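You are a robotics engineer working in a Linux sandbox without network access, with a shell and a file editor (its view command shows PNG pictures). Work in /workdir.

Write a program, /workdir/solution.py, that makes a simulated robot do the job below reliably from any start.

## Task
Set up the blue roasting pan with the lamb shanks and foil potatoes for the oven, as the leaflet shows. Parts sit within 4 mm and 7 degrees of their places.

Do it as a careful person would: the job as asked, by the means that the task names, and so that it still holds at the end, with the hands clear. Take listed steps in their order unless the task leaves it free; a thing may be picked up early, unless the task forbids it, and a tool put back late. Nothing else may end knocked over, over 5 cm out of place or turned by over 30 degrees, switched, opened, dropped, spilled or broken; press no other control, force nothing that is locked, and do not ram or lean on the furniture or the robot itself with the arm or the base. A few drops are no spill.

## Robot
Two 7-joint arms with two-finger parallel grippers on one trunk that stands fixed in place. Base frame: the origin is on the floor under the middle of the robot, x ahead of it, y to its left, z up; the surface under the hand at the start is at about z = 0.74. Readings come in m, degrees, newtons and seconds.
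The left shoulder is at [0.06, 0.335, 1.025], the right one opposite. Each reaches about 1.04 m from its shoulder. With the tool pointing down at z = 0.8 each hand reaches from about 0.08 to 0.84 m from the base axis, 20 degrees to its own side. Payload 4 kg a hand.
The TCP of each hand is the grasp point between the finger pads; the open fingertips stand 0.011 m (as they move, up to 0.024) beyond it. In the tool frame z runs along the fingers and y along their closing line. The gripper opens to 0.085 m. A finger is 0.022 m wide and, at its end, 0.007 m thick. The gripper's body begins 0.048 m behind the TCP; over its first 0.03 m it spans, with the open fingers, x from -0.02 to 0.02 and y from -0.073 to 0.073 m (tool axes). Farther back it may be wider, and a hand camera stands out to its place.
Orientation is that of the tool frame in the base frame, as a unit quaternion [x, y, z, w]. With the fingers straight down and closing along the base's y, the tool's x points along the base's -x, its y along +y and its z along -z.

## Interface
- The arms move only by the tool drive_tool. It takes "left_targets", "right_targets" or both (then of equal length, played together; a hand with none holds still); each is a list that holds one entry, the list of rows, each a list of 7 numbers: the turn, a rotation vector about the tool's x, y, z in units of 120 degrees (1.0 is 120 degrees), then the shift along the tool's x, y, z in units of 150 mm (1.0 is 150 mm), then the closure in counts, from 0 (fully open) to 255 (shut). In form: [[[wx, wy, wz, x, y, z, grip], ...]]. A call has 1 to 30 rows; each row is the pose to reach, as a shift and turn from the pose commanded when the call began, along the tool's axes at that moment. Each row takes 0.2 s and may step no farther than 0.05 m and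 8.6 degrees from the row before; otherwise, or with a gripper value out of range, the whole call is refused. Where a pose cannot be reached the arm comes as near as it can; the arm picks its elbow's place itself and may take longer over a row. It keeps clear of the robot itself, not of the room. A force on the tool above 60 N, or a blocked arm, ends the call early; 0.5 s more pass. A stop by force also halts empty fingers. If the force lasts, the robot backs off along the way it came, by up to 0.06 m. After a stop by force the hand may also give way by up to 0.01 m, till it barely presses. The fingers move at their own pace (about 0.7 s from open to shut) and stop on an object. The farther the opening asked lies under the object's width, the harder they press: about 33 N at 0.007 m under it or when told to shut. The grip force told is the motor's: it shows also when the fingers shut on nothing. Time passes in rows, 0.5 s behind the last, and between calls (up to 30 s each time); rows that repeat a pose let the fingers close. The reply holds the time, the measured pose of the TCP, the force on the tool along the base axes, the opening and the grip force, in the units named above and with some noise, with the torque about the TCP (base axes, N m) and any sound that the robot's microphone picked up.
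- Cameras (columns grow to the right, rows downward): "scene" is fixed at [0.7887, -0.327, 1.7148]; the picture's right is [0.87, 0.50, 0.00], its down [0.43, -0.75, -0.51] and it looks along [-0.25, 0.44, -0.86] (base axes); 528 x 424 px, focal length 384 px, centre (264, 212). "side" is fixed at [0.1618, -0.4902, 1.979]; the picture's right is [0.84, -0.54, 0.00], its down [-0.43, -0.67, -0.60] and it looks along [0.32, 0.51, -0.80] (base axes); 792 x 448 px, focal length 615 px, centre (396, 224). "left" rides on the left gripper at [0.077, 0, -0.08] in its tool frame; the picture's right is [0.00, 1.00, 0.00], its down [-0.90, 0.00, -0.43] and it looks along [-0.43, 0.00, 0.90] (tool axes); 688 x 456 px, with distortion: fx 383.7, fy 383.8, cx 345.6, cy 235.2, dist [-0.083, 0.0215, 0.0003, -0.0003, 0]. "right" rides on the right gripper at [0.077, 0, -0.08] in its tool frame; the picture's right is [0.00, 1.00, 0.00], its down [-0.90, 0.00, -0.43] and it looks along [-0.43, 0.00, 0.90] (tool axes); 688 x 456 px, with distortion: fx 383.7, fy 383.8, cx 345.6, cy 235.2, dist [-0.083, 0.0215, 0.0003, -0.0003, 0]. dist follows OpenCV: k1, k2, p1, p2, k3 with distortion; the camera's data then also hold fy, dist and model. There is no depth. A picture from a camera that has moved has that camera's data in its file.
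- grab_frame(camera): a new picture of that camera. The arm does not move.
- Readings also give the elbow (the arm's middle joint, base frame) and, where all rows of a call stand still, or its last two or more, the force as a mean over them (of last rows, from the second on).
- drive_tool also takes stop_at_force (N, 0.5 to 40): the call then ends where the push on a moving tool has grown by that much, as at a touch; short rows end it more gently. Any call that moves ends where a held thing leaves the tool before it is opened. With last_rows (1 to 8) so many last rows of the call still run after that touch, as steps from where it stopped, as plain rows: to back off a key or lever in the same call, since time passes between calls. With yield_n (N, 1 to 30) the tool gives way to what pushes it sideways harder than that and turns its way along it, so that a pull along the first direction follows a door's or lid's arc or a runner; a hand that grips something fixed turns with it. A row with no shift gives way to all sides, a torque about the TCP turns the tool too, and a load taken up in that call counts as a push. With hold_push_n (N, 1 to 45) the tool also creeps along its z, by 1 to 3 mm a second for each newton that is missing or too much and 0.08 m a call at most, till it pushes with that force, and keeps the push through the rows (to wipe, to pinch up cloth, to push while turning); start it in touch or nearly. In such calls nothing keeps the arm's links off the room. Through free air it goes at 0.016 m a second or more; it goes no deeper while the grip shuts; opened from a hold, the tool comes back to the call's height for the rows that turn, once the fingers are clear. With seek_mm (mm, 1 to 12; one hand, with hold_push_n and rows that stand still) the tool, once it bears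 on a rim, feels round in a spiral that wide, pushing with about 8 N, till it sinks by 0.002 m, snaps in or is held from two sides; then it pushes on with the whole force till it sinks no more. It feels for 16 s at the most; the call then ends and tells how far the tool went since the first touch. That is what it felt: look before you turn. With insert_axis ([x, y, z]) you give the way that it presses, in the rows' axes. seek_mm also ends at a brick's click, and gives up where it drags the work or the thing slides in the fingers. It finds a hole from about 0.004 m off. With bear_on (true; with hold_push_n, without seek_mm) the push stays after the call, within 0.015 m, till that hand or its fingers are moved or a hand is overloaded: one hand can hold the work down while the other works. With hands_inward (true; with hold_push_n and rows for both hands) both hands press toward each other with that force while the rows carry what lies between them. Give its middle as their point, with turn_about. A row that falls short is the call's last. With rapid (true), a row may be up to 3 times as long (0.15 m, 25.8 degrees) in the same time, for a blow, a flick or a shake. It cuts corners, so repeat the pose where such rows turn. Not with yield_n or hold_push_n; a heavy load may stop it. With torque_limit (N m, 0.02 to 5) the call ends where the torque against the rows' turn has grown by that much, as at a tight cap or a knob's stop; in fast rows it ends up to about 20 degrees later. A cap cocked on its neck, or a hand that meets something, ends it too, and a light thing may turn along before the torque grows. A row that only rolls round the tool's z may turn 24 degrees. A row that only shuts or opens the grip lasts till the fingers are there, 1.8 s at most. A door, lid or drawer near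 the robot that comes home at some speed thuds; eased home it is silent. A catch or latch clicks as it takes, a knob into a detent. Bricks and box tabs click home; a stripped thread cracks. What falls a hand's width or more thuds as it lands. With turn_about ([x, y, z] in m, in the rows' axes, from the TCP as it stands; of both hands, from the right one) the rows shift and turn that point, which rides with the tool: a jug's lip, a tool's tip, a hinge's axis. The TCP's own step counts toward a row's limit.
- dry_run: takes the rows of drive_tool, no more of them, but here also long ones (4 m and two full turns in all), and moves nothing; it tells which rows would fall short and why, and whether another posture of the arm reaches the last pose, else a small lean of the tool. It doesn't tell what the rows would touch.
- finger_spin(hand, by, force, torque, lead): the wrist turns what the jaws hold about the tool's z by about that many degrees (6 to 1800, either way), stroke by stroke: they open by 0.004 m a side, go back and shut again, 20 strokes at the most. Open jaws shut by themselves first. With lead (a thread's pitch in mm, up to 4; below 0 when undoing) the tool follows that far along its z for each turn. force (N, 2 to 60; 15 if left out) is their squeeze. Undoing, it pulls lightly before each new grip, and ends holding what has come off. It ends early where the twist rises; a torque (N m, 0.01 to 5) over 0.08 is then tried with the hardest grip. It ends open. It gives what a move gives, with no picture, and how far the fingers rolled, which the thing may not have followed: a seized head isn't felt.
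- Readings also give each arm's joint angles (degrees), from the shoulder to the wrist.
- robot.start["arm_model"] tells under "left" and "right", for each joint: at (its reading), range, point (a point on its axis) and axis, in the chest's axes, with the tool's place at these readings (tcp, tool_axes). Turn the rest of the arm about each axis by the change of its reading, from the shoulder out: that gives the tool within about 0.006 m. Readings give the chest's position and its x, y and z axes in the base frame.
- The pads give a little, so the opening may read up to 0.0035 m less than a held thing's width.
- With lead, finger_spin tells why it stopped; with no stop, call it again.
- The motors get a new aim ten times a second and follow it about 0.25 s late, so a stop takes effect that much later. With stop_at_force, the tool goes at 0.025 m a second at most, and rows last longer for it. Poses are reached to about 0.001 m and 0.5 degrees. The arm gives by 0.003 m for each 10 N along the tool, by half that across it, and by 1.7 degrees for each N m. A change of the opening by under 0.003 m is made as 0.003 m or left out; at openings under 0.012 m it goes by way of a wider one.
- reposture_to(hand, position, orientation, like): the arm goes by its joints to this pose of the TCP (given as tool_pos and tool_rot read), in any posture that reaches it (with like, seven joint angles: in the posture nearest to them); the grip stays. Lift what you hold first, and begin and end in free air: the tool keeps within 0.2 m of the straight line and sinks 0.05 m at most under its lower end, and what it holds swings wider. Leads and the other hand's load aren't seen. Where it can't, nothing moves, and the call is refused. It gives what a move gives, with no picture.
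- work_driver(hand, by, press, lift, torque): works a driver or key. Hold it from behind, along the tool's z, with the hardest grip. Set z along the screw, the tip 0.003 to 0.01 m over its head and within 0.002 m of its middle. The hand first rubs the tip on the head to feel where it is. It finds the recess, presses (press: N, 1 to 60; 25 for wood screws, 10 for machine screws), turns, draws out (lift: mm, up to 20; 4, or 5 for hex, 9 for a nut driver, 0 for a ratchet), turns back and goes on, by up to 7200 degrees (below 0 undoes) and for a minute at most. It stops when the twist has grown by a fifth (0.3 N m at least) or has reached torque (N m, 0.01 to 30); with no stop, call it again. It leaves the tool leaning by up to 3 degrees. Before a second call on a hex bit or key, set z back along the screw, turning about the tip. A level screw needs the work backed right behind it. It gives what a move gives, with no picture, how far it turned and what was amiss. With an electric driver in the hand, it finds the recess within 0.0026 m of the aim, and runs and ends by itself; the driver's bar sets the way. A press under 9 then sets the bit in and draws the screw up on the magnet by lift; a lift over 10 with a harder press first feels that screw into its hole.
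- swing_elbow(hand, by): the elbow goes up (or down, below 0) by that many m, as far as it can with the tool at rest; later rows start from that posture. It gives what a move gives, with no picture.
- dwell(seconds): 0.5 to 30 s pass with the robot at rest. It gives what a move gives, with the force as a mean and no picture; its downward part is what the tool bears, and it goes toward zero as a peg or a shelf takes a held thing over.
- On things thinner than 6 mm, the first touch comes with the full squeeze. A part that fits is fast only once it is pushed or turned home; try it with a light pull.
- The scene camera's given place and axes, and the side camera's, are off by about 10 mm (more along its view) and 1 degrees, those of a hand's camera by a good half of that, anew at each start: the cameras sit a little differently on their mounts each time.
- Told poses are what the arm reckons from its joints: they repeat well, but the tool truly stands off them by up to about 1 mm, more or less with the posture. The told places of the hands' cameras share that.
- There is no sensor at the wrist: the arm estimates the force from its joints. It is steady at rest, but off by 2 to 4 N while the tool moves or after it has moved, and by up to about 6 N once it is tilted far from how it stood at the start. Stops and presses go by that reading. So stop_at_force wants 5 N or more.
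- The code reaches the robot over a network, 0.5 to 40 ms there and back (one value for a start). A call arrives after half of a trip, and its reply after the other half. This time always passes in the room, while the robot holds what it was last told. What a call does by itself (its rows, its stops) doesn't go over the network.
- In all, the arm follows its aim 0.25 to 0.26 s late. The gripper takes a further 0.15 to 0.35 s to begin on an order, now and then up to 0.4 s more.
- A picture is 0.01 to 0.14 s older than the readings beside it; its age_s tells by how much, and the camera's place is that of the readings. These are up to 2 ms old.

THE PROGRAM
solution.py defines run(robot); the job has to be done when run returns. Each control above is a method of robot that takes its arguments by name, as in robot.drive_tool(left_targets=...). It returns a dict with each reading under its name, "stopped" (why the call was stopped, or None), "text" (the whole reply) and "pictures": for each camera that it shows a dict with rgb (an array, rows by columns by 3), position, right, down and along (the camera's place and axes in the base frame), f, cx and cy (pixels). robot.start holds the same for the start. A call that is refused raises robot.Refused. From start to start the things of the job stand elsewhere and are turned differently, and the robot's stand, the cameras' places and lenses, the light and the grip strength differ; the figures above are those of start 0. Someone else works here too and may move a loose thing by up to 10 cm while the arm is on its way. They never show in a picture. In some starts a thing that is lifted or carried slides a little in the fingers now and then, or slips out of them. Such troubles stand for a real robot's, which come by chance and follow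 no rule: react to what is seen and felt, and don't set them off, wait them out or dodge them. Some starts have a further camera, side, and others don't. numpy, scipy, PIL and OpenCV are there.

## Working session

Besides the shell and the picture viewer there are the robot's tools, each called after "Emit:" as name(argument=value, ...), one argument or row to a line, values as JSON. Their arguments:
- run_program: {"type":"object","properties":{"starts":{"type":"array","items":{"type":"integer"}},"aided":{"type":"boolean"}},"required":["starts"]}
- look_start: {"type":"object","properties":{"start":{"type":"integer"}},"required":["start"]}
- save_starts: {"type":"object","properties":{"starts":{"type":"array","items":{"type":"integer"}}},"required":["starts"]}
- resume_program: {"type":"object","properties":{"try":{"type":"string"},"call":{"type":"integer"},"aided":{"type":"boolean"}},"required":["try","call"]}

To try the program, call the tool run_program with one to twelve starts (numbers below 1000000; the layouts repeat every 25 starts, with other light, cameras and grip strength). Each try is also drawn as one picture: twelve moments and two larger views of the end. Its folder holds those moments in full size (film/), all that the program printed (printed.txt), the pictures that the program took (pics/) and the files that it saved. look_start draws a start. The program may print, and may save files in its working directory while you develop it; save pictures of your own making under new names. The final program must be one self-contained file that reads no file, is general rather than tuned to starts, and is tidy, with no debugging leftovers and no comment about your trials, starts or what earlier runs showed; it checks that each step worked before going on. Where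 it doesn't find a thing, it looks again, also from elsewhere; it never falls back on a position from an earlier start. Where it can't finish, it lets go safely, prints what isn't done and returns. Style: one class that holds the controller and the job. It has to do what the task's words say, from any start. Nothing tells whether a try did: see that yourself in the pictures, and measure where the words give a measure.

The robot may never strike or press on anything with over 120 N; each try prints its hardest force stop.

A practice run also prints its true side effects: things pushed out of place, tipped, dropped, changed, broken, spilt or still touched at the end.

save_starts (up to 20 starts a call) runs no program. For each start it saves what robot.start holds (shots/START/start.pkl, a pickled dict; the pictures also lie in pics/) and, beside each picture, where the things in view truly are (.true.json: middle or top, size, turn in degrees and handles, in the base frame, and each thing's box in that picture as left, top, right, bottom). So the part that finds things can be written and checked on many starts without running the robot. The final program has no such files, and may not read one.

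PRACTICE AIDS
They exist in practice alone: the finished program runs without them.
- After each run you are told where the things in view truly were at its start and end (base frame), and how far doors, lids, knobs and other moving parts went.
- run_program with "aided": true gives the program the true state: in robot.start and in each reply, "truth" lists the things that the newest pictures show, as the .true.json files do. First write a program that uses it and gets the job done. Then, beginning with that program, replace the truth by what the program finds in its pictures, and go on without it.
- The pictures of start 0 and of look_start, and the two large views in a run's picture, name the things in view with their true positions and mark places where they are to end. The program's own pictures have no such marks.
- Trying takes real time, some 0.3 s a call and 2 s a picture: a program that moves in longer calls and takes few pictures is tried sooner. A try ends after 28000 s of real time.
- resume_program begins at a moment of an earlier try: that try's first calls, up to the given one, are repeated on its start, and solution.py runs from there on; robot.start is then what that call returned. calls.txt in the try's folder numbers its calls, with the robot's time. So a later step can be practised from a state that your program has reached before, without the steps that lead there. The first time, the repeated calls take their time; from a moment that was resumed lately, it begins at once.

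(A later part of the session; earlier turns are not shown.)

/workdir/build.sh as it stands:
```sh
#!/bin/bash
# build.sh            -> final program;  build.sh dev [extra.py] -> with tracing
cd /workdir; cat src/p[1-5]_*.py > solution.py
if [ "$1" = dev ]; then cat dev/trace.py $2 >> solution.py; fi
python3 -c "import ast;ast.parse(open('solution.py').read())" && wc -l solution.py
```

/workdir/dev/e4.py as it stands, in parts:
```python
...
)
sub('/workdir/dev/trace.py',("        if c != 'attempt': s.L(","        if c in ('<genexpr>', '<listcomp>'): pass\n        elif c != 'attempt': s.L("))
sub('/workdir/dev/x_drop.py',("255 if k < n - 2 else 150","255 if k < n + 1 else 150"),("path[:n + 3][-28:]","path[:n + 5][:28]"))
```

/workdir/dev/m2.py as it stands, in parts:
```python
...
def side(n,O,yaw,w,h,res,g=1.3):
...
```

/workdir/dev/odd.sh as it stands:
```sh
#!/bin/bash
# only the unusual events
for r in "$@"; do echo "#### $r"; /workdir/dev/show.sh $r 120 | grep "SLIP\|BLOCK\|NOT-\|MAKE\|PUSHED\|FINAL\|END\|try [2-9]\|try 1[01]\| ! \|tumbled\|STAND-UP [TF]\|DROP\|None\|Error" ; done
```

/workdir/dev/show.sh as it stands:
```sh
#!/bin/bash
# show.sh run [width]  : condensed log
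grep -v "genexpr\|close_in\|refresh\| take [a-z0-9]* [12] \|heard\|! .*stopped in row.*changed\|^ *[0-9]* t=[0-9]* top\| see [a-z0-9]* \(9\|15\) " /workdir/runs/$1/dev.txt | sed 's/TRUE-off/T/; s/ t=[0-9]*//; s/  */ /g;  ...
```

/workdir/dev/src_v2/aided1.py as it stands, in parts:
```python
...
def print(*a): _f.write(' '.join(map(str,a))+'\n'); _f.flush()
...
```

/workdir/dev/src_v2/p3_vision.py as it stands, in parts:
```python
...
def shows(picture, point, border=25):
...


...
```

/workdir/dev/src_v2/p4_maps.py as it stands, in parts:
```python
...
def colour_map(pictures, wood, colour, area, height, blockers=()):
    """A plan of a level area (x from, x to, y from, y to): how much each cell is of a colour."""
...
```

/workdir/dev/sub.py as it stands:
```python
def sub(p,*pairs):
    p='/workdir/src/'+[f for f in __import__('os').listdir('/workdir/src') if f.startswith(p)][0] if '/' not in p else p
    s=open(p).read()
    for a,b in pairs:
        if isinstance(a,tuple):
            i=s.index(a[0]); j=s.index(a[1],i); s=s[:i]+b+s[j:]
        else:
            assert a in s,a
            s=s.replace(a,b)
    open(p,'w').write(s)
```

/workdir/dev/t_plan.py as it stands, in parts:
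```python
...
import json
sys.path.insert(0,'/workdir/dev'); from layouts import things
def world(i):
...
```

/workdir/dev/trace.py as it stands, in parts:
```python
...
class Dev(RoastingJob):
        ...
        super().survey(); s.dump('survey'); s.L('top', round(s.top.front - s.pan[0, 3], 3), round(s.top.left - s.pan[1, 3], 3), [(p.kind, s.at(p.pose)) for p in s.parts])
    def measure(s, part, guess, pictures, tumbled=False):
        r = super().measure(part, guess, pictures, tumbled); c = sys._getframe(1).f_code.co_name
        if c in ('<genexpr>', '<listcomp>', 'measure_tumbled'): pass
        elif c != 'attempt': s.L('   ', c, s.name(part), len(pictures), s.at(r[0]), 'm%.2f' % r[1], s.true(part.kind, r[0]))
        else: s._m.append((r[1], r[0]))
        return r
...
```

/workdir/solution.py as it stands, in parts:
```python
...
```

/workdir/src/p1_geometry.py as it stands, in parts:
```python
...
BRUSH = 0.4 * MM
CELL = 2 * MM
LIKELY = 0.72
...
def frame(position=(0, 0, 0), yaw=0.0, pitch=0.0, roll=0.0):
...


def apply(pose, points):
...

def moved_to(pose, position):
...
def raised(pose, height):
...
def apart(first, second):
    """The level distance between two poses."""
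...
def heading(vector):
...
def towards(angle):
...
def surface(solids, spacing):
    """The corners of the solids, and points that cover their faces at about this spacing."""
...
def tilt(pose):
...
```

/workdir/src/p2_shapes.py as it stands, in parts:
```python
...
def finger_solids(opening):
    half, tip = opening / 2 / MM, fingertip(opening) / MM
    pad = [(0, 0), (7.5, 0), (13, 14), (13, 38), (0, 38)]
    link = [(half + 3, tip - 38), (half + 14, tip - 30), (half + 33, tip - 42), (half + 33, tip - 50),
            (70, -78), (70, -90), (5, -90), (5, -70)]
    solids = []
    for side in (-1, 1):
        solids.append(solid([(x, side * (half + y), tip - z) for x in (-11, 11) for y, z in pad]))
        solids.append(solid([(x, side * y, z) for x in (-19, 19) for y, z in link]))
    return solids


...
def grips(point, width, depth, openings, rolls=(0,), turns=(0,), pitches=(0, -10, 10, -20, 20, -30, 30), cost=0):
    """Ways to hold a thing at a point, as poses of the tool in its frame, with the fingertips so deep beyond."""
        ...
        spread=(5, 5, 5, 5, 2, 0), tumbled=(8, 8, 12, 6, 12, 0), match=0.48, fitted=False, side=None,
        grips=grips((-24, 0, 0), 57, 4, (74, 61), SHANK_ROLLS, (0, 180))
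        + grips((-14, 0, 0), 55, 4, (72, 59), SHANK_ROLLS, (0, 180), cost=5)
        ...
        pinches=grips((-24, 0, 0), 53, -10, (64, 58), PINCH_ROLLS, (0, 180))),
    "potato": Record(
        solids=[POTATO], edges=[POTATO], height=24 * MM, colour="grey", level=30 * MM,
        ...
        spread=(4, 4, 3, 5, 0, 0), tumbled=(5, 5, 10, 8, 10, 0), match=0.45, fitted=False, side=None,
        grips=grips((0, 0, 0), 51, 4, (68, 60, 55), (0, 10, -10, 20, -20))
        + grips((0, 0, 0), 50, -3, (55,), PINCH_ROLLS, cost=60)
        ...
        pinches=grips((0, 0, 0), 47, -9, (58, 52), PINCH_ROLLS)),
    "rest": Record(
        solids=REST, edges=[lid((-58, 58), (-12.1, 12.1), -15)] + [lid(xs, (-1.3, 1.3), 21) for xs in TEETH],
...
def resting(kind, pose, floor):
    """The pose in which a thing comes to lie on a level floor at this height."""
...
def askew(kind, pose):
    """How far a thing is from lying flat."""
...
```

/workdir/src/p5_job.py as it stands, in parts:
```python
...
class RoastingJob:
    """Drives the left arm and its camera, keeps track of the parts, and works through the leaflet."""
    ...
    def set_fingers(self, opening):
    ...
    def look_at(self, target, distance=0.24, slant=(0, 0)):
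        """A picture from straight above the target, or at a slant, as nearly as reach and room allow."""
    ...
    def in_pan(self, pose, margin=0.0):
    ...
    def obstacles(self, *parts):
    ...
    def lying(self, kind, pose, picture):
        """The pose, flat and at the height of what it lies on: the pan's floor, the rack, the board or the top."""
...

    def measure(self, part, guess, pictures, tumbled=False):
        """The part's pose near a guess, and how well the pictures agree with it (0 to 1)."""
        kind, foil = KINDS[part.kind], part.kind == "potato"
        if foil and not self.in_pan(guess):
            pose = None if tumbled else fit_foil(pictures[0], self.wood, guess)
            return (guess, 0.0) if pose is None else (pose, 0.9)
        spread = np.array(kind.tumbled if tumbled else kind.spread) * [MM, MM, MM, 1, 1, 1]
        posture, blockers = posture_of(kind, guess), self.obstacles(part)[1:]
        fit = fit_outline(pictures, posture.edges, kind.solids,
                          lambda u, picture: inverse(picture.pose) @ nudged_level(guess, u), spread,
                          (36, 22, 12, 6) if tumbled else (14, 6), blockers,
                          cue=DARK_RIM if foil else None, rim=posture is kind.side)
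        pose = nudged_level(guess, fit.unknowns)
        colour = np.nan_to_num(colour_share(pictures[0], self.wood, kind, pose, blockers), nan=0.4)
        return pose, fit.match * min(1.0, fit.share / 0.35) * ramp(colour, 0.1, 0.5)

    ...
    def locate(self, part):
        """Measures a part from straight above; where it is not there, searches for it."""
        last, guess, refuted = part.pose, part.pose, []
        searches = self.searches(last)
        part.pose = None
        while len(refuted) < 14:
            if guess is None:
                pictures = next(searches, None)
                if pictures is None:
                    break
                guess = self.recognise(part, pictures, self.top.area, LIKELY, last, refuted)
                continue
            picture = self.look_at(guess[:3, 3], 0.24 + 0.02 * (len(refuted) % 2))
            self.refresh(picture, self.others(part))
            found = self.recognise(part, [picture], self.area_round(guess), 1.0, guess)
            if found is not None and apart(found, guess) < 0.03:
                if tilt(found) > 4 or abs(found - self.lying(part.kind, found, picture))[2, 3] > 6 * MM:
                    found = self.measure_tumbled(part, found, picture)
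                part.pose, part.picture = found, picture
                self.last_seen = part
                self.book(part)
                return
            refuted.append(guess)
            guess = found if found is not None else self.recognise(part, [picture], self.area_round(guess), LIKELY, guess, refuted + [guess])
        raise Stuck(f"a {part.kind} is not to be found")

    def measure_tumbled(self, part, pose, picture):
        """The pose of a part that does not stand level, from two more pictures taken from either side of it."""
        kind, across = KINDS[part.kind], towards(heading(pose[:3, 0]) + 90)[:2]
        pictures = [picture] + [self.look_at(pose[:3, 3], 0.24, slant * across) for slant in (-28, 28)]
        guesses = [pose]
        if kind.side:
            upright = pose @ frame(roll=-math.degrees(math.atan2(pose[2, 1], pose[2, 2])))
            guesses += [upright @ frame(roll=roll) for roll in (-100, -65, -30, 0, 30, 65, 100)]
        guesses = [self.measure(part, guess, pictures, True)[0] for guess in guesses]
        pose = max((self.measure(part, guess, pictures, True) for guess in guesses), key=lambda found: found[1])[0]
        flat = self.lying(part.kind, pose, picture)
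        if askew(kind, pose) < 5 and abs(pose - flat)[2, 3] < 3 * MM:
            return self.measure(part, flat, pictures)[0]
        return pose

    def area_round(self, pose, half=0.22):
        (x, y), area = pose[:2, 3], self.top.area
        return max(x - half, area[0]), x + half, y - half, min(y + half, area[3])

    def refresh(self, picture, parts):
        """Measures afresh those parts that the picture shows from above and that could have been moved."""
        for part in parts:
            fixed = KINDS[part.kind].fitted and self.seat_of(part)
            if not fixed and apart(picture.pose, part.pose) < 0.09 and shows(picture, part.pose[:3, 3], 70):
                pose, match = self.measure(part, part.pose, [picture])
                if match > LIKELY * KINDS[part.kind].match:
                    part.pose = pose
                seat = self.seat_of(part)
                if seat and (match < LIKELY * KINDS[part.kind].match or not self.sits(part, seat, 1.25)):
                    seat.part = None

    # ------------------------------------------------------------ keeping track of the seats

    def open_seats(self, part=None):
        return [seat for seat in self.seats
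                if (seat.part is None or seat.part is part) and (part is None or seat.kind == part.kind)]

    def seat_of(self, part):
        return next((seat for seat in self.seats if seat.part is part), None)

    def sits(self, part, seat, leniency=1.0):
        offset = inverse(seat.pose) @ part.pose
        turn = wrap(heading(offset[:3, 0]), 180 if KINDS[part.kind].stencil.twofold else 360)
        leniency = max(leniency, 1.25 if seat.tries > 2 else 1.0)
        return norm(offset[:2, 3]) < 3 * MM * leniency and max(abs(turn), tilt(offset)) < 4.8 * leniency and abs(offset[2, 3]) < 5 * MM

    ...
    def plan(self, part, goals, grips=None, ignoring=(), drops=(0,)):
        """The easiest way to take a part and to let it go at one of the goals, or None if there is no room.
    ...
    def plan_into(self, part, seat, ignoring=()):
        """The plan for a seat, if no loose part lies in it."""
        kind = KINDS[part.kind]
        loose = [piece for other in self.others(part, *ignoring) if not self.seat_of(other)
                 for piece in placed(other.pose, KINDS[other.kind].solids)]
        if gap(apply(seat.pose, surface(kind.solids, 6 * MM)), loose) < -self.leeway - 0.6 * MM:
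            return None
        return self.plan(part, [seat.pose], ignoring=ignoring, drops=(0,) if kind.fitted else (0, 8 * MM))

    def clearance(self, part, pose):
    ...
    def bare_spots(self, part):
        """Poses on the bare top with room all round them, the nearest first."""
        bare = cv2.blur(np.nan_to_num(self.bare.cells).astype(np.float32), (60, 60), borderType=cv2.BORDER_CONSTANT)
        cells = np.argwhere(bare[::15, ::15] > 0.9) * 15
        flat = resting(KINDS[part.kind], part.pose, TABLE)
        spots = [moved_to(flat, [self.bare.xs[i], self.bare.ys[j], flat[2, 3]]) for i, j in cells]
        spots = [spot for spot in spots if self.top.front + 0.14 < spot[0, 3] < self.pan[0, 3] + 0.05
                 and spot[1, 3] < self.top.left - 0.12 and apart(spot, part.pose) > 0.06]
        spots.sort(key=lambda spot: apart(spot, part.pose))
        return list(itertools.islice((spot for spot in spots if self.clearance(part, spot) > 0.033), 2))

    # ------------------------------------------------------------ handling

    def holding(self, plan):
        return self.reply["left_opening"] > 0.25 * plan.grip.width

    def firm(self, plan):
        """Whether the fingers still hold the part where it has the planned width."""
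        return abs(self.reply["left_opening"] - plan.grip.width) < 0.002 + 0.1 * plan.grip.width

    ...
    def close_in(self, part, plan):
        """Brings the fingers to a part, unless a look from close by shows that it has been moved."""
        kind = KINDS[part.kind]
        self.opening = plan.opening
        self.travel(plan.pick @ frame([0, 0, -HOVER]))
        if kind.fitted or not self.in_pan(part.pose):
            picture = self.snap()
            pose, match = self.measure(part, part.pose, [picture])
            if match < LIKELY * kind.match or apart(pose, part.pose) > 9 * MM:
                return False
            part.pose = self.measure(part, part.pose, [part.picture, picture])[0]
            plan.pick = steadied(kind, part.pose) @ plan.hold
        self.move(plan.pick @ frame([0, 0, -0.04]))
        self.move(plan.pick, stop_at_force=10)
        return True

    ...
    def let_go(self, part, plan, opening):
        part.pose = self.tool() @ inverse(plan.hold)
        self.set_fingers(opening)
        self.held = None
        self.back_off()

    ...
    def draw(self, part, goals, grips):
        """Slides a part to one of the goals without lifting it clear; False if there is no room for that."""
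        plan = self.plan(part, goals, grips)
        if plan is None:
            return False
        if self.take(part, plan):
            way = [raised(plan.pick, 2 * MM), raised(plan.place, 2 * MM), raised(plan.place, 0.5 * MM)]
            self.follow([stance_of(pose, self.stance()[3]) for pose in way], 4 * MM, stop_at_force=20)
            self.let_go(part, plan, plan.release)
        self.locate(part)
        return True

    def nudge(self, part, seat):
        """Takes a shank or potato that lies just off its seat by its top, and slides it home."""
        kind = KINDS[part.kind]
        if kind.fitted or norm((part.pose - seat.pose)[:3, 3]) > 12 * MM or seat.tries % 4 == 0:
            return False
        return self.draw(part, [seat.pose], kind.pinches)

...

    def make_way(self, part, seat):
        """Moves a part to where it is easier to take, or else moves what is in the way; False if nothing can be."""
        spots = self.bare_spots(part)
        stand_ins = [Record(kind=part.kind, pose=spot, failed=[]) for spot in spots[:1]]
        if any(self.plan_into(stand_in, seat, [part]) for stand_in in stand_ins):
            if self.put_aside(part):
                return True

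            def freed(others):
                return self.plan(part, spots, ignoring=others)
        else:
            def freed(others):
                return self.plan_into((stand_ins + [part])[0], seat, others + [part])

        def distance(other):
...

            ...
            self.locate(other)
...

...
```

View /workdir/runs/017_start18/steps.png

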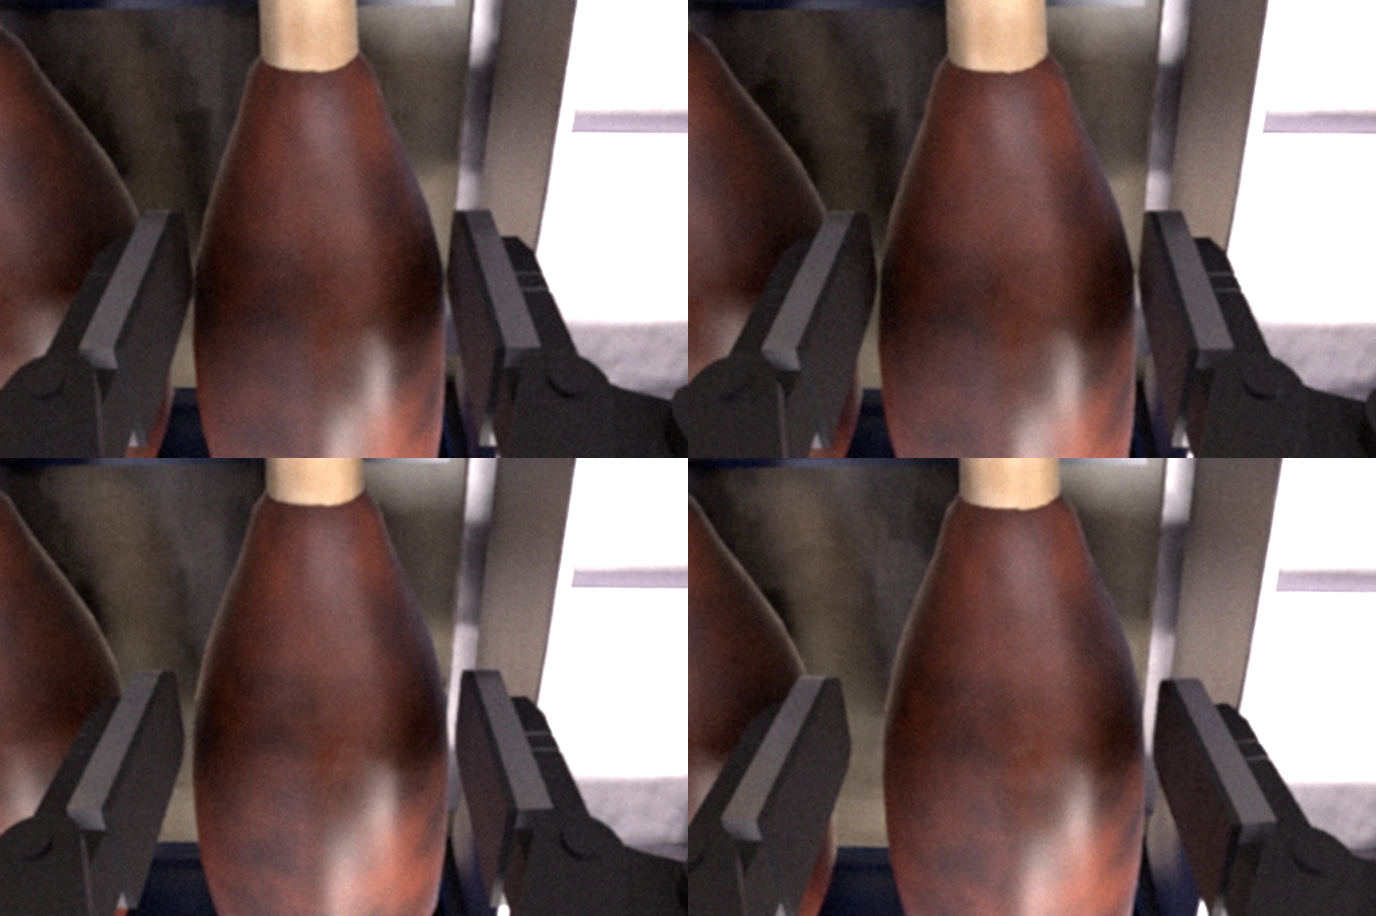

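```bash
cd /workdir; cat > /tmp/e.py <<'E'
import sys; sys.path.insert(0,'/workdir/dev')
from sub import sub
sub('p2',
 ('pad = [(0, 0), (7.5, 0), (13, 14), (13, 38), (0, 38)]','pad = [(0, 0), (7.5, 0), (12.5, 6), (13.4, 10), (13.4, 38), (0, 38)]'),
 (('        grips=grips((-24, 0, 0), 57','    "potato": Record('),
  '''        grips=grips((-24, 0, 0), 56, 7, (74, 60), SHANK_ROLLS, (0, 180))
        + grips((-14, 0, 0), 55, 3, (72, 58), SHANK_ROLLS, (0, 180), cost=15)
        + grips((-4, 0, 0), 52, 1, (56,), SHANK_ROLLS, (0, 180), cost=100),
        pinches=[grip for x, width in ((-4, 52), (4, 46), (12, 41))
                 for grip in grips((x, 0, 0), width, 1, (width + 12, width + 5), PINCH_ROLLS, (0, 180), cost=x + 4)]),
'''),
 (('        grips=grips((0, 0, 0), 51, 4','    "rest": Record('),
  '''        grips=grips((0, 0, 0), 51, 8, (68, 55), (0, 10, -10, 20, -20, 25, -25))
        + grips((0, 0, 0), 51, 4, (60, 55), PINCH_ROLLS, cost=80)
        + grips((0, 0, 0), 79, 3, (85,), PINCH_ROLLS, (90,), cost=80),
        pinches=grips((0, 0, 0), 51, 0, (60, 55), PINCH_ROLLS)
        + grips((0, 0, 0), 79, 1, (85,), PINCH_ROLLS, (90,), cost=10)),
'''),
)
sub('p5',
 ('def measure(self, part, guess, pictures, tumbled=False):\n        """The part\'s pose near a guess, and how well the pictures agree with it (0 to 1)."""',
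  'def measure(self, part, guess, pictures, tumbled=False, level=False):\n        """The part\'s pose near a guess, and how well the pictures agree with it (0 to 1).\n\n        With level, it keeps the height and tilt of the guess.\n        """'),
 ('* [MM, MM, MM, 1, 1, 1]','* [MM, MM, MM * (not level), 1, not level, not level]'),
 (('                if tilt(found) > 4 or abs','                self.last_seen = part'),'                part.pose, part.picture = self.refine(part, found, picture), picture\n'),
 (('    def measure_tumbled','    def area_round'),
'''    def refine(self, part, pose, picture):
        """The pose of a part that a picture shows from above, brought into line with what it lies on."""
        kind, pictures = KINDS[part.kind], [picture]
        pose = self.sunk(part, pose, picture)
        if tilt(pose) > 4 or abs(pose - self.lying(part.kind, pose, picture))[2, 3] > 6 * MM:
            across = towards(heading(pose[:3, 0]) + 90)[:2]
            pictures += [self.look_at(pose[:3, 3], 0.24, slant * across) for slant in (-28, 28)]
            pose = self.sunk(part, self.measure_tumbled(part, pose, pictures), picture)
        flat = self.lying(part.kind, pose, picture)
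        if askew(kind, pose) > 5 or abs(pose - flat)[2, 3] > 4.5 * MM:
            return pose
        return self.measure(part, flat, pictures, level=not (kind.fitted and self.in_pan(pose)))[0]

    def sunk(self, part, pose, picture):
        """The pose of a potato let down on to what is under it, as its outline tells its height poorly."""
        if part.kind == "potato":
            flat, points, below = self.lying(part.kind, pose, picture), surface([POTATO], 5 * MM), self.obstacles(part)
            while pose[2, 3] > flat[2, 3] and gap(apply(raised(pose, -MM), points), below[1:]) > -3 * MM:
                pose = raised(pose, -MM)
            if pose[2, 3] < flat[2, 3] + 2 * MM:
                return flat
        return pose

    def measure_tumbled(self, part, pose, pictures):
        """The pose of a part that does not stand level, from pictures taken from above and from either side."""
        guesses = [pose]
        if KINDS[part.kind].side:
            upright = pose @ frame(roll=-math.degrees(math.atan2(pose[2, 1], pose[2, 2])))
            guesses += [upright @ frame(roll=roll) for roll in (-100, -65, -30, 0, 30, 65, 100)]
        guesses = [self.measure(part, guess, pictures, True)[0] for guess in guesses]
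        return max((self.measure(part, guess, pictures, True) for guess in guesses), key=lambda found: found[1])[0]

'''),
 (('        """Measures afresh those','    # ------------------------------------------------------------ keeping'),
'''        """Measures afresh those parts that the picture shows from above; one that has shifted loses its seat."""
        for part in parts:
            if apart(picture.pose, part.pose) < 0.09 and shows(picture, part.pose[:3, 3], 70):
                kind, seat = KINDS[part.kind], self.seat_of(part)
                pose, match = self.measure(part, part.pose, [picture], level=True)
                if match > LIKELY * kind.match:
                    part.pose = pose
                if seat and (match < LIKELY * kind.match or not self.sits(part, seat, 1.2)):
                    seat.part = None

'''),
 ('leniency = max(leniency, 1.25 if','leniency = max(leniency, 1.2 if'),
 ('part.pose = self.measure(part, part.pose, [part.picture, picture])[0]','part.pose = self.measure(part, part.pose, [part.picture, picture], level=True)[0]'),
 (('        bare = cv2.blur(np.nan','    # ------------------------------------------------------------ handling'),
'''        wood = cv2.blur(np.nan_to_num(self.bare.cells).astype(np.float32), (9, 9)) > 0.5
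        margins = cv2.distanceTransform(np.pad(wood, 1).astype(np.uint8), cv2.DIST_L2, 3)[1:-1, 1:-1] * CELL
        kind, corner = KINDS[part.kind], np.array([self.bare.xs[0], self.bare.ys[0]])
        flat, points = resting(kind, part.pose, TABLE), surface(kind.solids, 12 * MM)

        def free(spot):
            cells = np.clip((apply(spot, points)[:, :2] - corner) // CELL, 0, np.array(wood.shape) - 1).astype(int)
            return margins[tuple(cells.T)].min() > 0.025 and self.clearance(part, spot) > 0.033

        spots = [moved_to(flat, [x, y, flat[2, 3]]) for x in np.arange(self.top.front + 0.14, self.pan[0, 3] + 0.05, 0.025)
                 for y in np.arange(corner[1], self.top.left - 0.12, 0.025)]
        spots = sorted((spot for spot in spots if apart(spot, part.pose) > 0.06), key=lambda spot: apart(spot, part.pose))
        return list(itertools.islice(filter(free, spots), 2))

'''),
 ('(0,) if kind.fitted else (0, 8 * MM))','(0,) if kind.fitted else DROPS)'),
 ('        self.set_fingers(opening)\n        self.held = None','        self.set_fingers(min(max(opening, self.reply["left_opening"] + 3.3 * MM), OPEN))\n        self.held = None'),
 ('way = [raised(plan.pick, 2 * MM), raised(plan.place, 2 * MM), raised(plan.place, 0.5 * MM)]','way = [raised(plan.pick, 1.5 * MM), raised(plan.place, 1.5 * MM), raised(plan.place, 0.5 * MM)]'),
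 ('"""Takes a shank or potato that lies just off its seat by its top, and slides it home."""','"""Slides home a shank or potato that lies just off its seat."""'),
)
sub('p1',('CELL = 2','DROPS = (0, 6 * MM, 11 * MM, 16 * MM)\nCELL = 2'))
sub('/workdir/dev/trace.py',
 ("def measure(s, part, guess, pictures, tumbled=False):\n        r = super().measure(part, guess, pictures, tumbled)","def measure(s, part, guess, pictures, tumbled=False, level=False):\n        r = super().measure(part, guess, pictures, tumbled, level)"),
 (("    def refresh(s","    def make_way"),""),
)
E
python3 /tmp/e.py; cd dev; cat > t_state.py <<'E'
from lib import *
exec(open('/workdir/src/p5_job.py').read())
from t_plan import desc
def load(f):
    d=pickle.load(open(f,'rb')); J=RoastingJob(Record(start={}))
    for k in ('pan','top','room','bare','wood','mount'): setattr(J,k,d[k])
    for p,(k,T) in zip(J.parts,d['parts']): p.pose=T
    for s,i in zip(J.seats,d['seats']): s.pose=J.pan@frame(np.array(s.place)*MM,s.yaw); s.part=None if i is None else J.parts[i]
    return J
if __name__=='__main__':
    for f in sorted(glob.glob('/workdir/runs/014_*/state_survey.pkl')):
        J=load(f); t=time.time()
        print(f[14:25],[(p.kind[:3],[tuple(((s-J.pan)[:2,3]*1000).round().astype(int).tolist()) for s in J.bare_spots(p)][:1]) for p in J.parts if p.kind!='potato' or p is J.parts[3]],round(time.time()-t,1))
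E
python3 t_state.py;  time python3 t_plan.py 0 3
```

```text
014_start12 [('rac', [(-270, -445)]), ('sha', [(-220, 80)]), ('sha', [(-245, 80)]), ('pot', [(-245, -145)]), ('res', [(-270, 180)]), ('div', [(-270, 55)])] 0.4
014_start16 [('rac', []), ('sha', [(-222, -295)]), ('sha', [(-322, -245)]), ('pot', [(-147, -320)]), ('res', [(-247, 255)]), ('div', [(-297, -195)])] 0.6
014_start18 [('rac', [(-247, -395)]), ('sha', [(-72, -220)]), ('sha', [(-72, -220)]), ('pot', [(-247, -145)]), ('res', [(-172, 230)]), ('div', [(-322, 105)])] 0.4
014_start9/ [('rac', [(-297, -270)]), ('sha', [(-297, -195)]), ('sha', [(-297, -170)]), ('pot', [(-172, -345)]), ('res', [(-322, 55)]), ('div', [(-297, 80)])] 0.7
0 div d0 c5 x0 w3 o20 r20 (0,0) | res d0 c13 x0 w4 o20 r20 (0,0) | rac d0 c16 x0 w18 o40 r40 (35,0) | sha d6 c69 x-24 w56 o74 r74 (0,30) | sha d16 c90 x-14 w55 o72 r58 (0,0) | pot d16 c87 x0 w51 o68 r68 (0,-20) | pot d16 c85 x0 w51 o68 r68 (0,-20) | pot d11 c61 x0 w51 o68 r55 (0,0) | pot d11 c63 x0 w51 o68 r55 (0,0) 26s
3 div d0 c8 x0 w3 o20 r20 (0,0) | res d0 c9 x0 w4 o20 r20 (0,0) | rac d0 c12 x0 w18 o40 r40 (24,-6) | sha d6 c58 x-24 w56 o74 r74 (0,30) | sha d16 c90 x-14 w55 o72 r58 (0,0) | pot d16 c86 x0 w51 o68 r68 (0,-20) | pot d16 c108 x0 w51 o68 r68 (-10,-20) | pot d11 c65 x0 w51 o68 r55 (0,0) | pot d11 c62 x0 w51 o68 r55 (0,0) 35s
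real	1m1.161s
user	1m45.200s
sys	0m0.216s
```

```bash
cd /workdir; cat > /tmp/e.py <<'E'
import sys; sys.path.insert(0,'/workdir/dev')
from sub import sub
sub('p5',
 ('        self.bare = colour_map(self.overview, self.wood, "wood", self.top.area, TABLE)\n',''),
 ('''            if part.pose is None:
                self.locate(part)

''','''            if part.pose is None:
                self.locate(part)
        seen, self.bare = (colour_map(self.overview, self.wood, "wood", self.top.area, TABLE, blockers)
                           for blockers in ((), self.obstacles()[len(self.room):]))
        self.bare.cells[np.isfinite(seen.cells) & np.isnan(self.bare.cells)] = 1

'''))
E
python3 /tmp/e.py; ./build.sh dev
```

```text
1500 solution.py
```

Emit:
run_program(
  starts=[9,12,18],
  aided=true,
)

```text
start 9: the program ran to its end; ended at 523 s after 275 calls; force stops 0; side effects: none; picture: runs/018_start9/film.png
truly, at the start (base frame, m): pan divider middle [0.455, 0.551, 0.762], turned -156.0 degrees; bone rest middle [0.454, 0.73, 0.761], turned 8.0 degrees; potato rack middle [0.882, 0.185, 0.768], turned -91.0 degrees; lamb shank middle [0.627, 0.856, 0.771], turned 178.0 degrees; lamb shank middle [0.694, 0.7, 0.779], turned -3.0 degrees; foil-wrapped potato middle [0.54, 0.229, 0.764], turned 97.0 degrees; foil-wrapped potato middle [0.479, 0.061, 0.764], turned 170.0 degrees; foil-wrapped potato middle [0.412, 0.383, 0.764], turned 37.0 degrees; foil-wrapped potato middle [0.613, 0.116, 0.764], turned 50.0 degrees; blue roasting pan middle [0.68, 0.465, 0.766], turned -90.0 degrees; flame ring middle [0.58, -0.07, 0.746], turned -90.0 degrees; red meat board middle [0.693, 0.746, 0.745], turned -90.0 degrees; gas knob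 middle [0.513, -0.16, 0.752], turned -90.0 degrees; gas jet middle [0.515, -0.22, 0.749], turned -90.0 degrees; spill dish middle [0.736, -0.063, 0.749], turned -90.0 degrees
truly, at the end (base frame, m): pan divider middle [0.681, 0.466, 0.767], turned 90.0 degrees; bone rest middle [0.726, 0.541, 0.766], turned 90.0 degrees; potato rack middle [0.682, 0.388, 0.773], turned -90.0 degrees; lamb shank middle [0.681, 0.508, 0.774], turned 0.0 degrees; lamb shank middle [0.679, 0.574, 0.774], turned 0.0 degrees; foil-wrapped potato middle [0.631, 0.357, 0.773], turned -3.0 degrees; foil-wrapped potato middle [0.633, 0.422, 0.773], turned 179.0 degrees; foil-wrapped potato middle [0.727, 0.357, 0.773], turned 0.0 degrees; foil-wrapped potato middle [0.729, 0.421, 0.773], turned -2.0 degrees; flame cap middle [0.508, -0.433, 0.747], turned -90.0 degrees; blue roasting pan middle [0.68, 0.465, 0.766], turned -90.0 degrees
The pan is set up as the leaflet shows.

start 12: the program ran to its end; ended at 434 s after 207 calls; force stops 0; side effects: none; picture: runs/018_start12/film.png
truly, at the start (base frame, m): pan divider middle [0.416, 0.412, 0.762], turned -86.0 degrees; bone rest middle [0.355, 0.621, 0.761], turned -99.0 degrees; potato rack middle [0.846, 0.107, 0.768], turned 15.0 degrees; lamb shank middle [0.673, 0.783, 0.779], turned 177.0 degrees; lamb shank middle [0.678, 0.668, 0.779], turned -5.0 degrees; foil-wrapped potato middle [0.597, 0.113, 0.764], turned -179.0 degrees; foil-wrapped potato middle [0.406, 0.145, 0.764], turned 143.0 degrees; foil-wrapped potato middle [0.49, 0.334, 0.764], turned -77.0 degrees; foil-wrapped potato middle [0.626, 0.032, 0.764], turned 178.0 degrees; flame cap middle [0.508, -0.483, 0.747], turned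 -90.0 degrees; pot support middle [0.569, -0.629, 0.787], turned -90.0 degrees; inner crown middle [0.513, -0.397, 0.748], turned -90.0 degrees; pot support middle [0.615, -0.629, 0.787], turned -90.0 degrees; red meat board middle [0.679, 0.714, 0.745], turned -92.0 degrees; ring cover middle [0.616, -0.515, 0.746], turned -90.0 degrees; blue roasting pan middle [0.68, 0.415, 0.766], turned -90.0 degrees
truly, at the end (base frame, m): pan divider middle [0.681, 0.415, 0.767], turned -90.0 degrees; bone rest middle [0.726, 0.492, 0.766], turned -90.0 degrees; potato rack middle [0.68, 0.338, 0.773], turned 90.0 degrees; lamb shank middle [0.679, 0.456, 0.774], turned -1.0 degrees; lamb shank middle [0.68, 0.525, 0.774], turned 0.0 degrees; foil-wrapped potato middle [0.728, 0.372, 0.773], turned 180.0 degrees; foil-wrapped potato middle [0.632, 0.303, 0.773], turned 179.0 degrees; foil-wrapped potato middle [0.729, 0.306, 0.773], turned -180.0 degrees; foil-wrapped potato middle [0.632, 0.37, 0.773], turned -180.0 degrees; flame cap middle [0.508, -0.483, 0.747], turned -90.0 degrees; blue roasting pan middle [0.68, 0.415, 0.766], turned -90.0 degrees; gas knob middle [0.513, -0.21, 0.752], turned -90.0 degrees
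The pan is set up as the leaflet shows.

start 18: the program ran to its end; ended at 707 s after 373 calls; force stops 0; side effects: none; picture: runs/018_start18/film.png
truly, at the start (base frame, m): pan divider middle [0.428, 0.427, 0.762], turned 55.0 degrees; bone rest middle [0.467, 0.592, 0.761], turned -124.0 degrees; potato rack middle [0.831, 0.043, 0.768], turned -94.0 degrees; lamb shank middle [0.701, 0.659, 0.779], turned 2.0 degrees; lamb shank middle [0.699, 0.567, 0.779], turned -5.0 degrees; foil-wrapped potato middle [0.427, 0.29, 0.764], turned 163.0 degrees; foil-wrapped potato middle [0.317, 0.178, 0.764], turned -7.0 degrees; foil-wrapped potato middle [0.428, 0.073, 0.764], turned 28.0 degrees; foil-wrapped potato middle [0.656, -0.065, 0.764], turned -3.0 degrees; blue roasting pan middle [0.68, 0.315, 0.766], turned -90.0 degrees; red meat board middle [0.7, 0.613, 0.745], turned -92.0 degrees; flame ring middle [0.58, -0.22, 0.746], turned -90.0 degrees; gas knob middle [0.513, -0.31, 0.752], turned -90.0 degrees
truly, at the end (base frame, m): pan divider middle [0.68, 0.315, 0.767], turned 90.0 degrees; bone rest middle [0.727, 0.392, 0.766], turned -90.0 degrees; potato rack middle [0.681, 0.238, 0.773], turned -90.0 degrees; lamb shank middle [0.68, 0.425, 0.774], turned 0.0 degrees; lamb shank middle [0.68, 0.358, 0.774], turned 0.0 degrees; foil-wrapped potato middle [0.728, 0.271, 0.773], turned -2.0 degrees; foil-wrapped potato middle [0.634, 0.205, 0.773], turned -180.0 degrees; foil-wrapped potato middle [0.73, 0.206, 0.773], turned -3.0 degrees; foil-wrapped potato middle [0.631, 0.269, 0.773], turned -2.0 degrees; gas jet middle [0.515, -0.37, 0.749], turned -90.0 degrees; blue roasting pan middle [0.68, 0.315, 0.766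], turned -90.0 degrees; inner crown middle [0.513, -0.497, 0.748], turned -90.0 degrees; gas knob middle [0.513, -0.31, 0.752], turned -90.0 degrees; flame cap middle [0.508, -0.583, 0.747], turned -90.0 degrees
The pan is set up as the leaflet shows.
```

```bash
cd /workdir; dev/odd.sh 018_start9 018_start12 018_start18; for r in 9 12 18; do dev/show.sh 018_start$r 120 | grep -A200 "seat shank (0, 109, 29) try 1" | grep " take \| took \|released" | paste - - - | sed 's/->[^\t]*//' | cut -c1-170; done
```

```text
#### 018_start9
 ! 42 the left tool went since the first touch: [0.0021, 0.0012, -0.0041]
 ! 69 stopped in row 5 : the held thing left the tool
 69 SLIPPED 0.0 [197.6 -280.2 134.9] 14.0 T [-2.6 -1.9 -80.9] 0 tilt 0
 73 == seat rack (0, -77, 28) try 2 cpu 14
 ! 79 stopped in row 5 : the held thing left the tool
 79 SLIPPED 0.0 [195. -281.9 126.6] 14.2 T [-3.7 -0.3 -72.6] -0 tilt 0
 83 == seat rack (0, -77, 28) try 3 cpu 15
110 == seat shank (0, 109, 29) try 2 cpu 22
119 == seat shank (0, 109, 29) try 3 cpu 24
133 tumbled shank1 [-53.6 390.5 25.1] 178.1 T [-0.9 -0.6 0.9] -0 tilt 35
133 MAKE-WAY shank1
144 == seat shank (0, 43, 29) try 2 cpu 30
152 PUSHED shank (0, 109, 29) [-8. -1. 73.] drive_tool follow travel carry
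152 PUSHED shank (0, 109, 29) [8. 1. -73.] drive_tool follow travel carry
214 == seat potato (-48, -44, 28) try 2 cpu 51
227 == seat potato (-48, -110, 28) try 2 cpu 53
229 MAKE-WAY potato5
236 PUSHED potato (-48, -44, 28) [-1. -1. 70.] drive_tool follow move carry
244 == seat potato (-48, -110, 28) try 3 cpu 80
246 == seat potato (-48, -44, 28) try 3 cpu 80
 ! 254 stopped in row 5 : the held thing left the tool
254 SLIPPED 0.0112 [-196.9 -44.9 105.5] -5.2 T [-0.3 1.1 -73.9] -1 tilt 0
258 == seat potato (-48, -44, 28) try 4 cpu 84
271 PUSHED potato (-48, -44, 28) [1. 3. -70.] drive_tool follow travel look_at
FINAL div(1,1) res(-0,0) rac(2,-0) sha(-1,-0) sha(1,-0) pot(-1,2) pot(-1,2) pot(1,-0) pot(1,1)
END t 523.2 calls 275 pics 65 open 0 tries [1, 1, 3, 3, 2, 1, 3, 1, 4]
#### 018_start12
 ! 47 the left tool went since the first touch: [0.002, -0.0001, -0.0001]
 81 == seat shank (0, 109, 29) try 2 cpu 22
120 == seat potato (48, -110, 28) try 2 cpu 29
143 == seat potato (-48, -110, 28) try 2 cpu 36
143 MAKE-WAY potato6
143 == seat potato (-48, -110, 28) try 3 cpu 53
168 == seat potato (48, -44, 28) try 2 cpu 61
177 == seat potato (48, -44, 28) try 3 cpu 62
FINAL div(1,0) res(-0,1) rac(0,0) sha(0,1) sha(-1,-2) pot(1,1) pot(-0,-2) pot(-0,1) pot(-0,-1)
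END t 434.3 calls 207 pics 44 open 0 tries [1, 1, 1, 2, 1, 2, 3, 3, 1]
#### 018_start18
 ! 28 stopped in row 5 : the held thing left the tool
 28 SLIPPED 0.0 [-252.1 111.9 115.9] -35.2 T [0.1 -1. -80.8] 0 tilt 0
 32 == seat divider (0, 0, 22) try 2 cpu 12
 ! 72 the left tool went since the first touch: [-0.0005, -0.0005, -0.0014]
 90 == seat shank (0, 109, 29) try 2 cpu 17
113 == seat shank (0, 43, 29) try 2 cpu 23
136 == seat potato (48, -110, 28) try 2 cpu 29
142 PUSHED rack (0, -77, 28) [5. -1. 0.] drive_tool set_fingers let_go let_go
145 == seat potato (48, -110, 28) try 3 cpu 31
 ! 149 stopped in row 1 : the held thing left the tool
151 NOT-TAKEN 0.0851 T [-14.7 -3.8 -54.9] 8 tilt 14
155 == seat potato (48, -110, 28) try 4 cpu 32
184 == seat potato (-48, -110, 28) try 2 cpu 38
207 == seat rack (0, -77, 28) try 2 cpu 46
209 MAKE-WAY rack0
211 == seat rack (0, -77, 28) try 3 cpu 49
213 MAKE-WAY rack0
229 == seat rack (0, -77, 28) try 4 cpu 53
231 == seat potato (48, -110, 28) try 5 cpu 53
245 == seat rack (0, -77, 28) try 5 cpu 68
247 MAKE-WAY rack0
253 tumbled potato6 [48.6 -110. 29.1] 176.6 T2 T [-0.8 0.2 -1.1] 0 tilt 0
257 PUSHED potato (48, -110, 28) [1. -1. 0.] drive_tool set_fingers take take
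258 PUSHED potato (48, -110, 28) [1. -1. 64.] drive_tool follow move carry
267 == seat rack (0, -77, 28) try 6 cpu 72
274 PUSHED potato (-48, -110, 28) [1. -1. 0.] drive_tool set_fingers take take
275 PUSHED potato (-48, -110, 28) [0. 0. 75.] drive_tool follow move carry
275 PUSHED potato (48, -44, 28) [0. 0. 74.] drive_tool follow move carry
276 PUSHED potato (-48, -110, 28) [-4. 1. -1.] drive_tool follow travel carry
276 PUSHED potato (48, -44, 28) [-5. 2. 0.] drive_tool follow travel carry
277 PUSHED potato (-48, -110, 28) [0. 0. -67.] drive_tool follow move lower
277 PUSHED potato (48, -44, 28) [0. 0. -67.] drive_tool follow move lower
278 PUSHED potato (-48, -110, 28) [0. 0. -7.] drive_tool follow move lower
278 PUSHED potato (48, -44, 28) [1. 0. -7.] drive_tool follow move lower
282 == seat potato (48, -110, 28) try 6 cpu 74
283 PUSHED rack (0, -77, 28) [-3. 1. 0.] drive_tool follow travel look_at
298 == seat potato (48, -110, 28) try 7 cpu 77
307 == seat potato (48, -110, 28) try 8 cpu 78
318 == seat potato (-48, -110, 28) try 3 cpu 79
319 PUSHED potato (48, -110, 28) [-1. 3. -64.] drive_tool follow travel look_at
329 == seat potato (48, -44, 28) try 2 cpu 81
330 PUSHED potato (-48, -110, 28) [6. 1. 0.] drive_tool follow travel look_at
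344 PUSHED potato (48, -44, 28) [2. -4. 0.] drive_tool follow travel look_at
357 == seat potato (-48, -44, 28) try 2 cpu 89
FINAL div(0,0) res(1,1) rac(1,-0) sha(0,1) sha(0,-0) pot(2,1) pot(2,-0) pot(-0,0) pot(-1,-2)
END t 707.5 calls 373 pics 74 open 0 tries [2, 1, 6, 2, 2, 8, 3, 2, 2]
 98 take shank2 c77 d11 x-14 w55 o72 r72 (0,20) 	103 took 0.0561 T [1. 0.1 -0.] -0 tilt 0	108 released 0.0713 T [0.5 4.1 1.] -2 tilt 20
110 take shank2 c97 d0 x12 w41 o46 r53 (0,20) 	114 took 0.0425 T [0.4 -1.1 1.1] -0 tilt 20	117 released 0.0524 T [1.5 3.1 0.] -1 tilt 30
119 take shank2 c86 d0 x12 w41 o46 r53 (0,20) 	123 took 0.0411 T [-0.6 -0.5 0.6] 1 tilt 30	126 released 0.0528 T [-0.5 0.1 0.] -0 tilt 30
133 take shank1 c52 d0 x41 w17 o26 r34 (0,-30) 	138 took 0.0165 T [-0.3 0.6 0.5] -0 tilt 34	142 released 0.0341 T [-2.9 0.3 8.9] -0 tilt 0
144 take shank1 c115 d16 x-14 w55 o72 r58 (-10,0) 	150 took 0.0543 T [-1.5 0.6 -1.6] 0 tilt 0	156 released 0.0583 T [1.4 0.1 0.] -0 tilt 0
160 take potato6 c85 d16 x0 w51 o68 r68 (0,-20) 	165 took 0.0504 T [0. -1.4 -0.9] -3 tilt 1	170 released 0.0675 T [-0.8 2. 0.] -0 tilt 0
174 take potato5 c89 d16 x0 w51 o68 r68 (0,-20) 	179 took 0.0504 T [-0.9 -0.9 -0.5] -2 tilt 2	184 released 0.0675 T [-0.8 2.2 0.] -3 tilt 0
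188 take potato3 c71 d16 x0 w51 o68 r55 (0,0) 	193 took 0.0517 T [0.2 -0.2 0.1] -1 tilt 0	198 released 0.0548 T [1.3 0. 0.] -2 tilt 0
202 take potato4 c72 d16 x0 w51 o68 r55 (0,0) 	207 took 0.0517 T [-0.9 0.2 0.3] 1 tilt 0	212 released 0.0548 T [3.7 2.8 0.] 2 tilt 0
214 take potato4 c131 d0 x0 w51 o55 r55 (0,-10) 	218 took 0.0488 T [-0.8 1.7 -0.7] -3 tilt 2	221 released 0.0543 T [-0.3 0.8 0.] -3 tilt 0
231 take potato4 c171 d0 x0 w51 o55 r60 (0,-10) 	235 took 0.0495 T [0.7 -0.6 -0.3] -2 tilt 2	242 released 0.0601 T [1.3 0.2 0.] -3 tilt 0
248 take potato4 c71 d16 x0 w51 o68 r55 (0,0) 	253 took 0.0519 T [-0.5 -0.1 0.1] -1 tilt 1	256 released 0.0552 T [0.8 63.8 0.] -3 tilt 0
258 take potato4 c71 d16 x0 w51 o68 r55 (0,0) 	263 took 0.0519 T [-0.8 0.2 -0.6] -1 tilt 1	268 released 0.0548 T [-1.3 -1.2 0.] -1 tilt 0
 69 take shank1 c59 d6 x-24 w56 o74 r74 (0,30) 	 74 took 0.054 T [0.7 0.3 -0.4] -0 tilt 0	 79 released 0.0735 T [0.1 5.4 0.] -2 tilt 30
 81 take shank1 c106 d0 x12 w41 o46 r53 (0,20) 	 85 took 0.042 T [1.2 1.2 -0.4] -0 tilt 30	 88 released 0.0524 T [1.1 1.4 0.] -0 tilt 30
 92 take shank2 c268 d16 x-4 w52 o56 r56 (-10,-20) 	 98 took 0.0507 T [-0.7 -0.9 -0.5] -0 tilt 0	104 released 0.056 T [-0.2 -1.6 0.] -1 tilt 0
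108 take potato4 c89 d16 x0 w51 o68 r68 (0,-20) 	113 took 0.05 T [0.4 -1.8 -0.5] -1 tilt 0	118 released 0.068 T [-2. -3.8 0.] -4 tilt 0
120 take potato4 c70 d0 x0 w79 o85 r85 (-15,0) 	124 took 0.0775 T [1.3 1.2 -1.8] 0 tilt 1	127 released 0.0851 T [1.1 1.2 0.] -0 tilt 0
131 take potato6 c84 d16 x0 w51 o68 r68 (0,-20) 	136 took 0.05 T [-1.8 1.2 -0.8] -0 tilt 1	141 released 0.068 T [5.9 1.3 0.] -3 tilt 0
145 take potato6 c131 d0 x0 w51 o55 r55 (0,-20) 	149 took 0.0488 T [0.6 -1.4 -1.] -2 tilt 1	152 released 0.0547 T [0.1 -1.3 0.] -1 tilt 0
156 take potato5 c66 d11 x0 w51 o68 r55 (0,0) 	161 took 0.0517 T [-2.1 0.1 -0.8] 2 tilt 2	166 released 0.0543 T [-2.4 -4.2 0.] 3 tilt 0
168 take potato5 c74 d0 x0 w79 o85 r85 (15,0) 	172 took 0.0775 T [1.5 0.9 -2.1] -0 tilt 1	175 released 0.0851 T [2.4 3.2 0.] -0 tilt 0
177 take potato5 c74 d0 x0 w79 o85 r85 (15,0) 	181 took 0.0788 T [0.7 1.1 0.3] -0 tilt 1	184 released 0.0851 T [0.4 1.2 0.] -0 tilt 0
188 take potato3 c58 d0 x0 w51 o68 r55 (0,0) 	193 took 0.0521 T [-1.2 0.1 -0.3] -1 tilt 1	200 released 0.0557 T [-0.4 0.3 0.] -0 tilt 0
 78 take shank1 c93 d16 x-14 w55 o72 r72 (0,10) 	 83 took 0.0547 T [-0.1 0.6 -0.7] 0 tilt 1	 88 released 0.0726 T [5.8 2.8 0.] -1 tilt 0
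 90 take shank1 c85 d0 x12 w41 o46 r53 (0,20) 	 94 took 0.0414 T [1.1 0.3 0.2] 1 tilt 0	 97 released 0.0524 T [0.8 0.8 0.] -0 tilt 0
101 take shank2 c99 d16 x-14 w55 o72 r58 (0,0) 	106 took 0.0536 T [0. 0.5 -1.2] 0 tilt 0	111 released 0.0585 T [3.5 -1.2 0.] -0 tilt 0
113 take shank2 c59 d0 x12 w41 o53 r53 (-10,-15) 	117 took 0.0403 T [1. -0. 0.] 0 tilt 1	120 released 0.0528 T [0.5 -0.2 0.] -0 tilt 0
124 take potato3 c85 d16 x0 w51 o68 r68 (0,-20) 	129 took 0.0502 T [0.5 0.7 -0.2] 1 tilt 0	134 released 0.068 T [5.1 2.4 0.] -0 tilt 0
136 take potato3 c68 d0 x0 w79 o85 r85 (-15,0) 	140 took 0.0764 T [2.5 0.3 -3.2] 1 tilt 3	143 released 0.0847 T [7.9 -4.4 0.] 1 tilt 0
145 take potato3 c174 d0 x0 w79 o85 r85 (-20,0) 	155 take potato3 c152 d0 x0 w79 o85 r85 (10,0) -> [48.4 -109.8 28.] -179.8	159 took 0.0794 T [1.4 -0.5 6.3] 1 tilt 14
167 released 0.0851 T [-3.9 -1.6 0.] 1 tilt 0	171 take potato4 c92 d16 x0 w51 o68 r68 (0,-20) 	176 took 0.0502 T [-1. -1.1 -0.3] 1 tilt 1
182 released 0.0676 T [-4.1 2. 0.] -0 tilt 0	184 take potato4 c84 d0 x0 w51 o60 r55 (0,-20) 	188 took 0.0486 T [-0. -0.6 -0.3] -0 tilt 0
191 released 0.0547 T [-0.1 -1. 0.] -0 tilt 0	195 take potato5 c72 d16 x0 w51 o68 r55 (0,0) 	200 took 0.0521 T [1.3 -0.1 -0.6] -1 tilt 1
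205 released 0.0551 T [2.2 2.6 0.] -1 tilt 0	215 take potato3 c222 d0 x0 w79 o85 r85 (-15,0) 	219 took 0.0775 T [1.4 -0.3 -0.7] -0 tilt 0
227 released 0.0851 T [1.4 -1.2 0.] -1 tilt 0	233 take potato6 c166 d6 x0 w79 o85 r85 (-10,0) 	238 took 0.0779 T [-1.1 1.1 -2.2] 0 tilt 3
243 released 0.0851 T [-0.9 0.4 0.] -3 tilt 0	253 take potato6 c177 d0 x0 w79 o85 r85 (-10,0) 	257 PUSHED potato (48, -110, 28) [1. -1. 0.] drive_tool set_fingers take ta
257 took 0.0779 T [-1.1 1.9 -2.2] -1 tilt 3	265 released 0.0851 T [-0.4 1.2 0.] -4 tilt 0	269 take rack0 c5 d0 x0 w18 o40 r40 (0,0) 
274 PUSHED potato (-48, -110, 28) [1. -1. 0.] drive_tool set_fingers take take	274 took 0.0175 T [0. -0.3 -0.5] -0 tilt 0	280 released 0.0395 T [-1. 0.2 0.] -0 tilt 0
284 take potato5 c152 d0 x0 w79 o85 r85 (-10,0) 	288 took 0.0779 T [1.2 -0.7 -2.] -2 tilt 3	296 released 0.0851 T [0.9 -0.4 0.] -7 tilt 0
298 take potato5 c100 d0 x0 w79 o85 r85 (-10,-10) 	302 took 0.0768 T [1.7 -0.7 -3.7] -1 tilt 2	305 released 0.0851 T [2.9 -2.4 0.] -1 tilt 0
307 take potato5 c218 d6 x0 w79 o85 r85 (15,0) 	311 took 0.0775 T [1.5 1. -0.5] -1 tilt 0	316 released 0.0851 T [1.9 0.6 0.] -3 tilt 0
320 take potato4 c101 d0 x0 w51 o55 r55 (0,-20) 	324 took 0.0486 T [0.3 -1.3 -1.] -0 tilt 1	327 released 0.0547 T [1.9 -0. 0.] -0 tilt 0
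```

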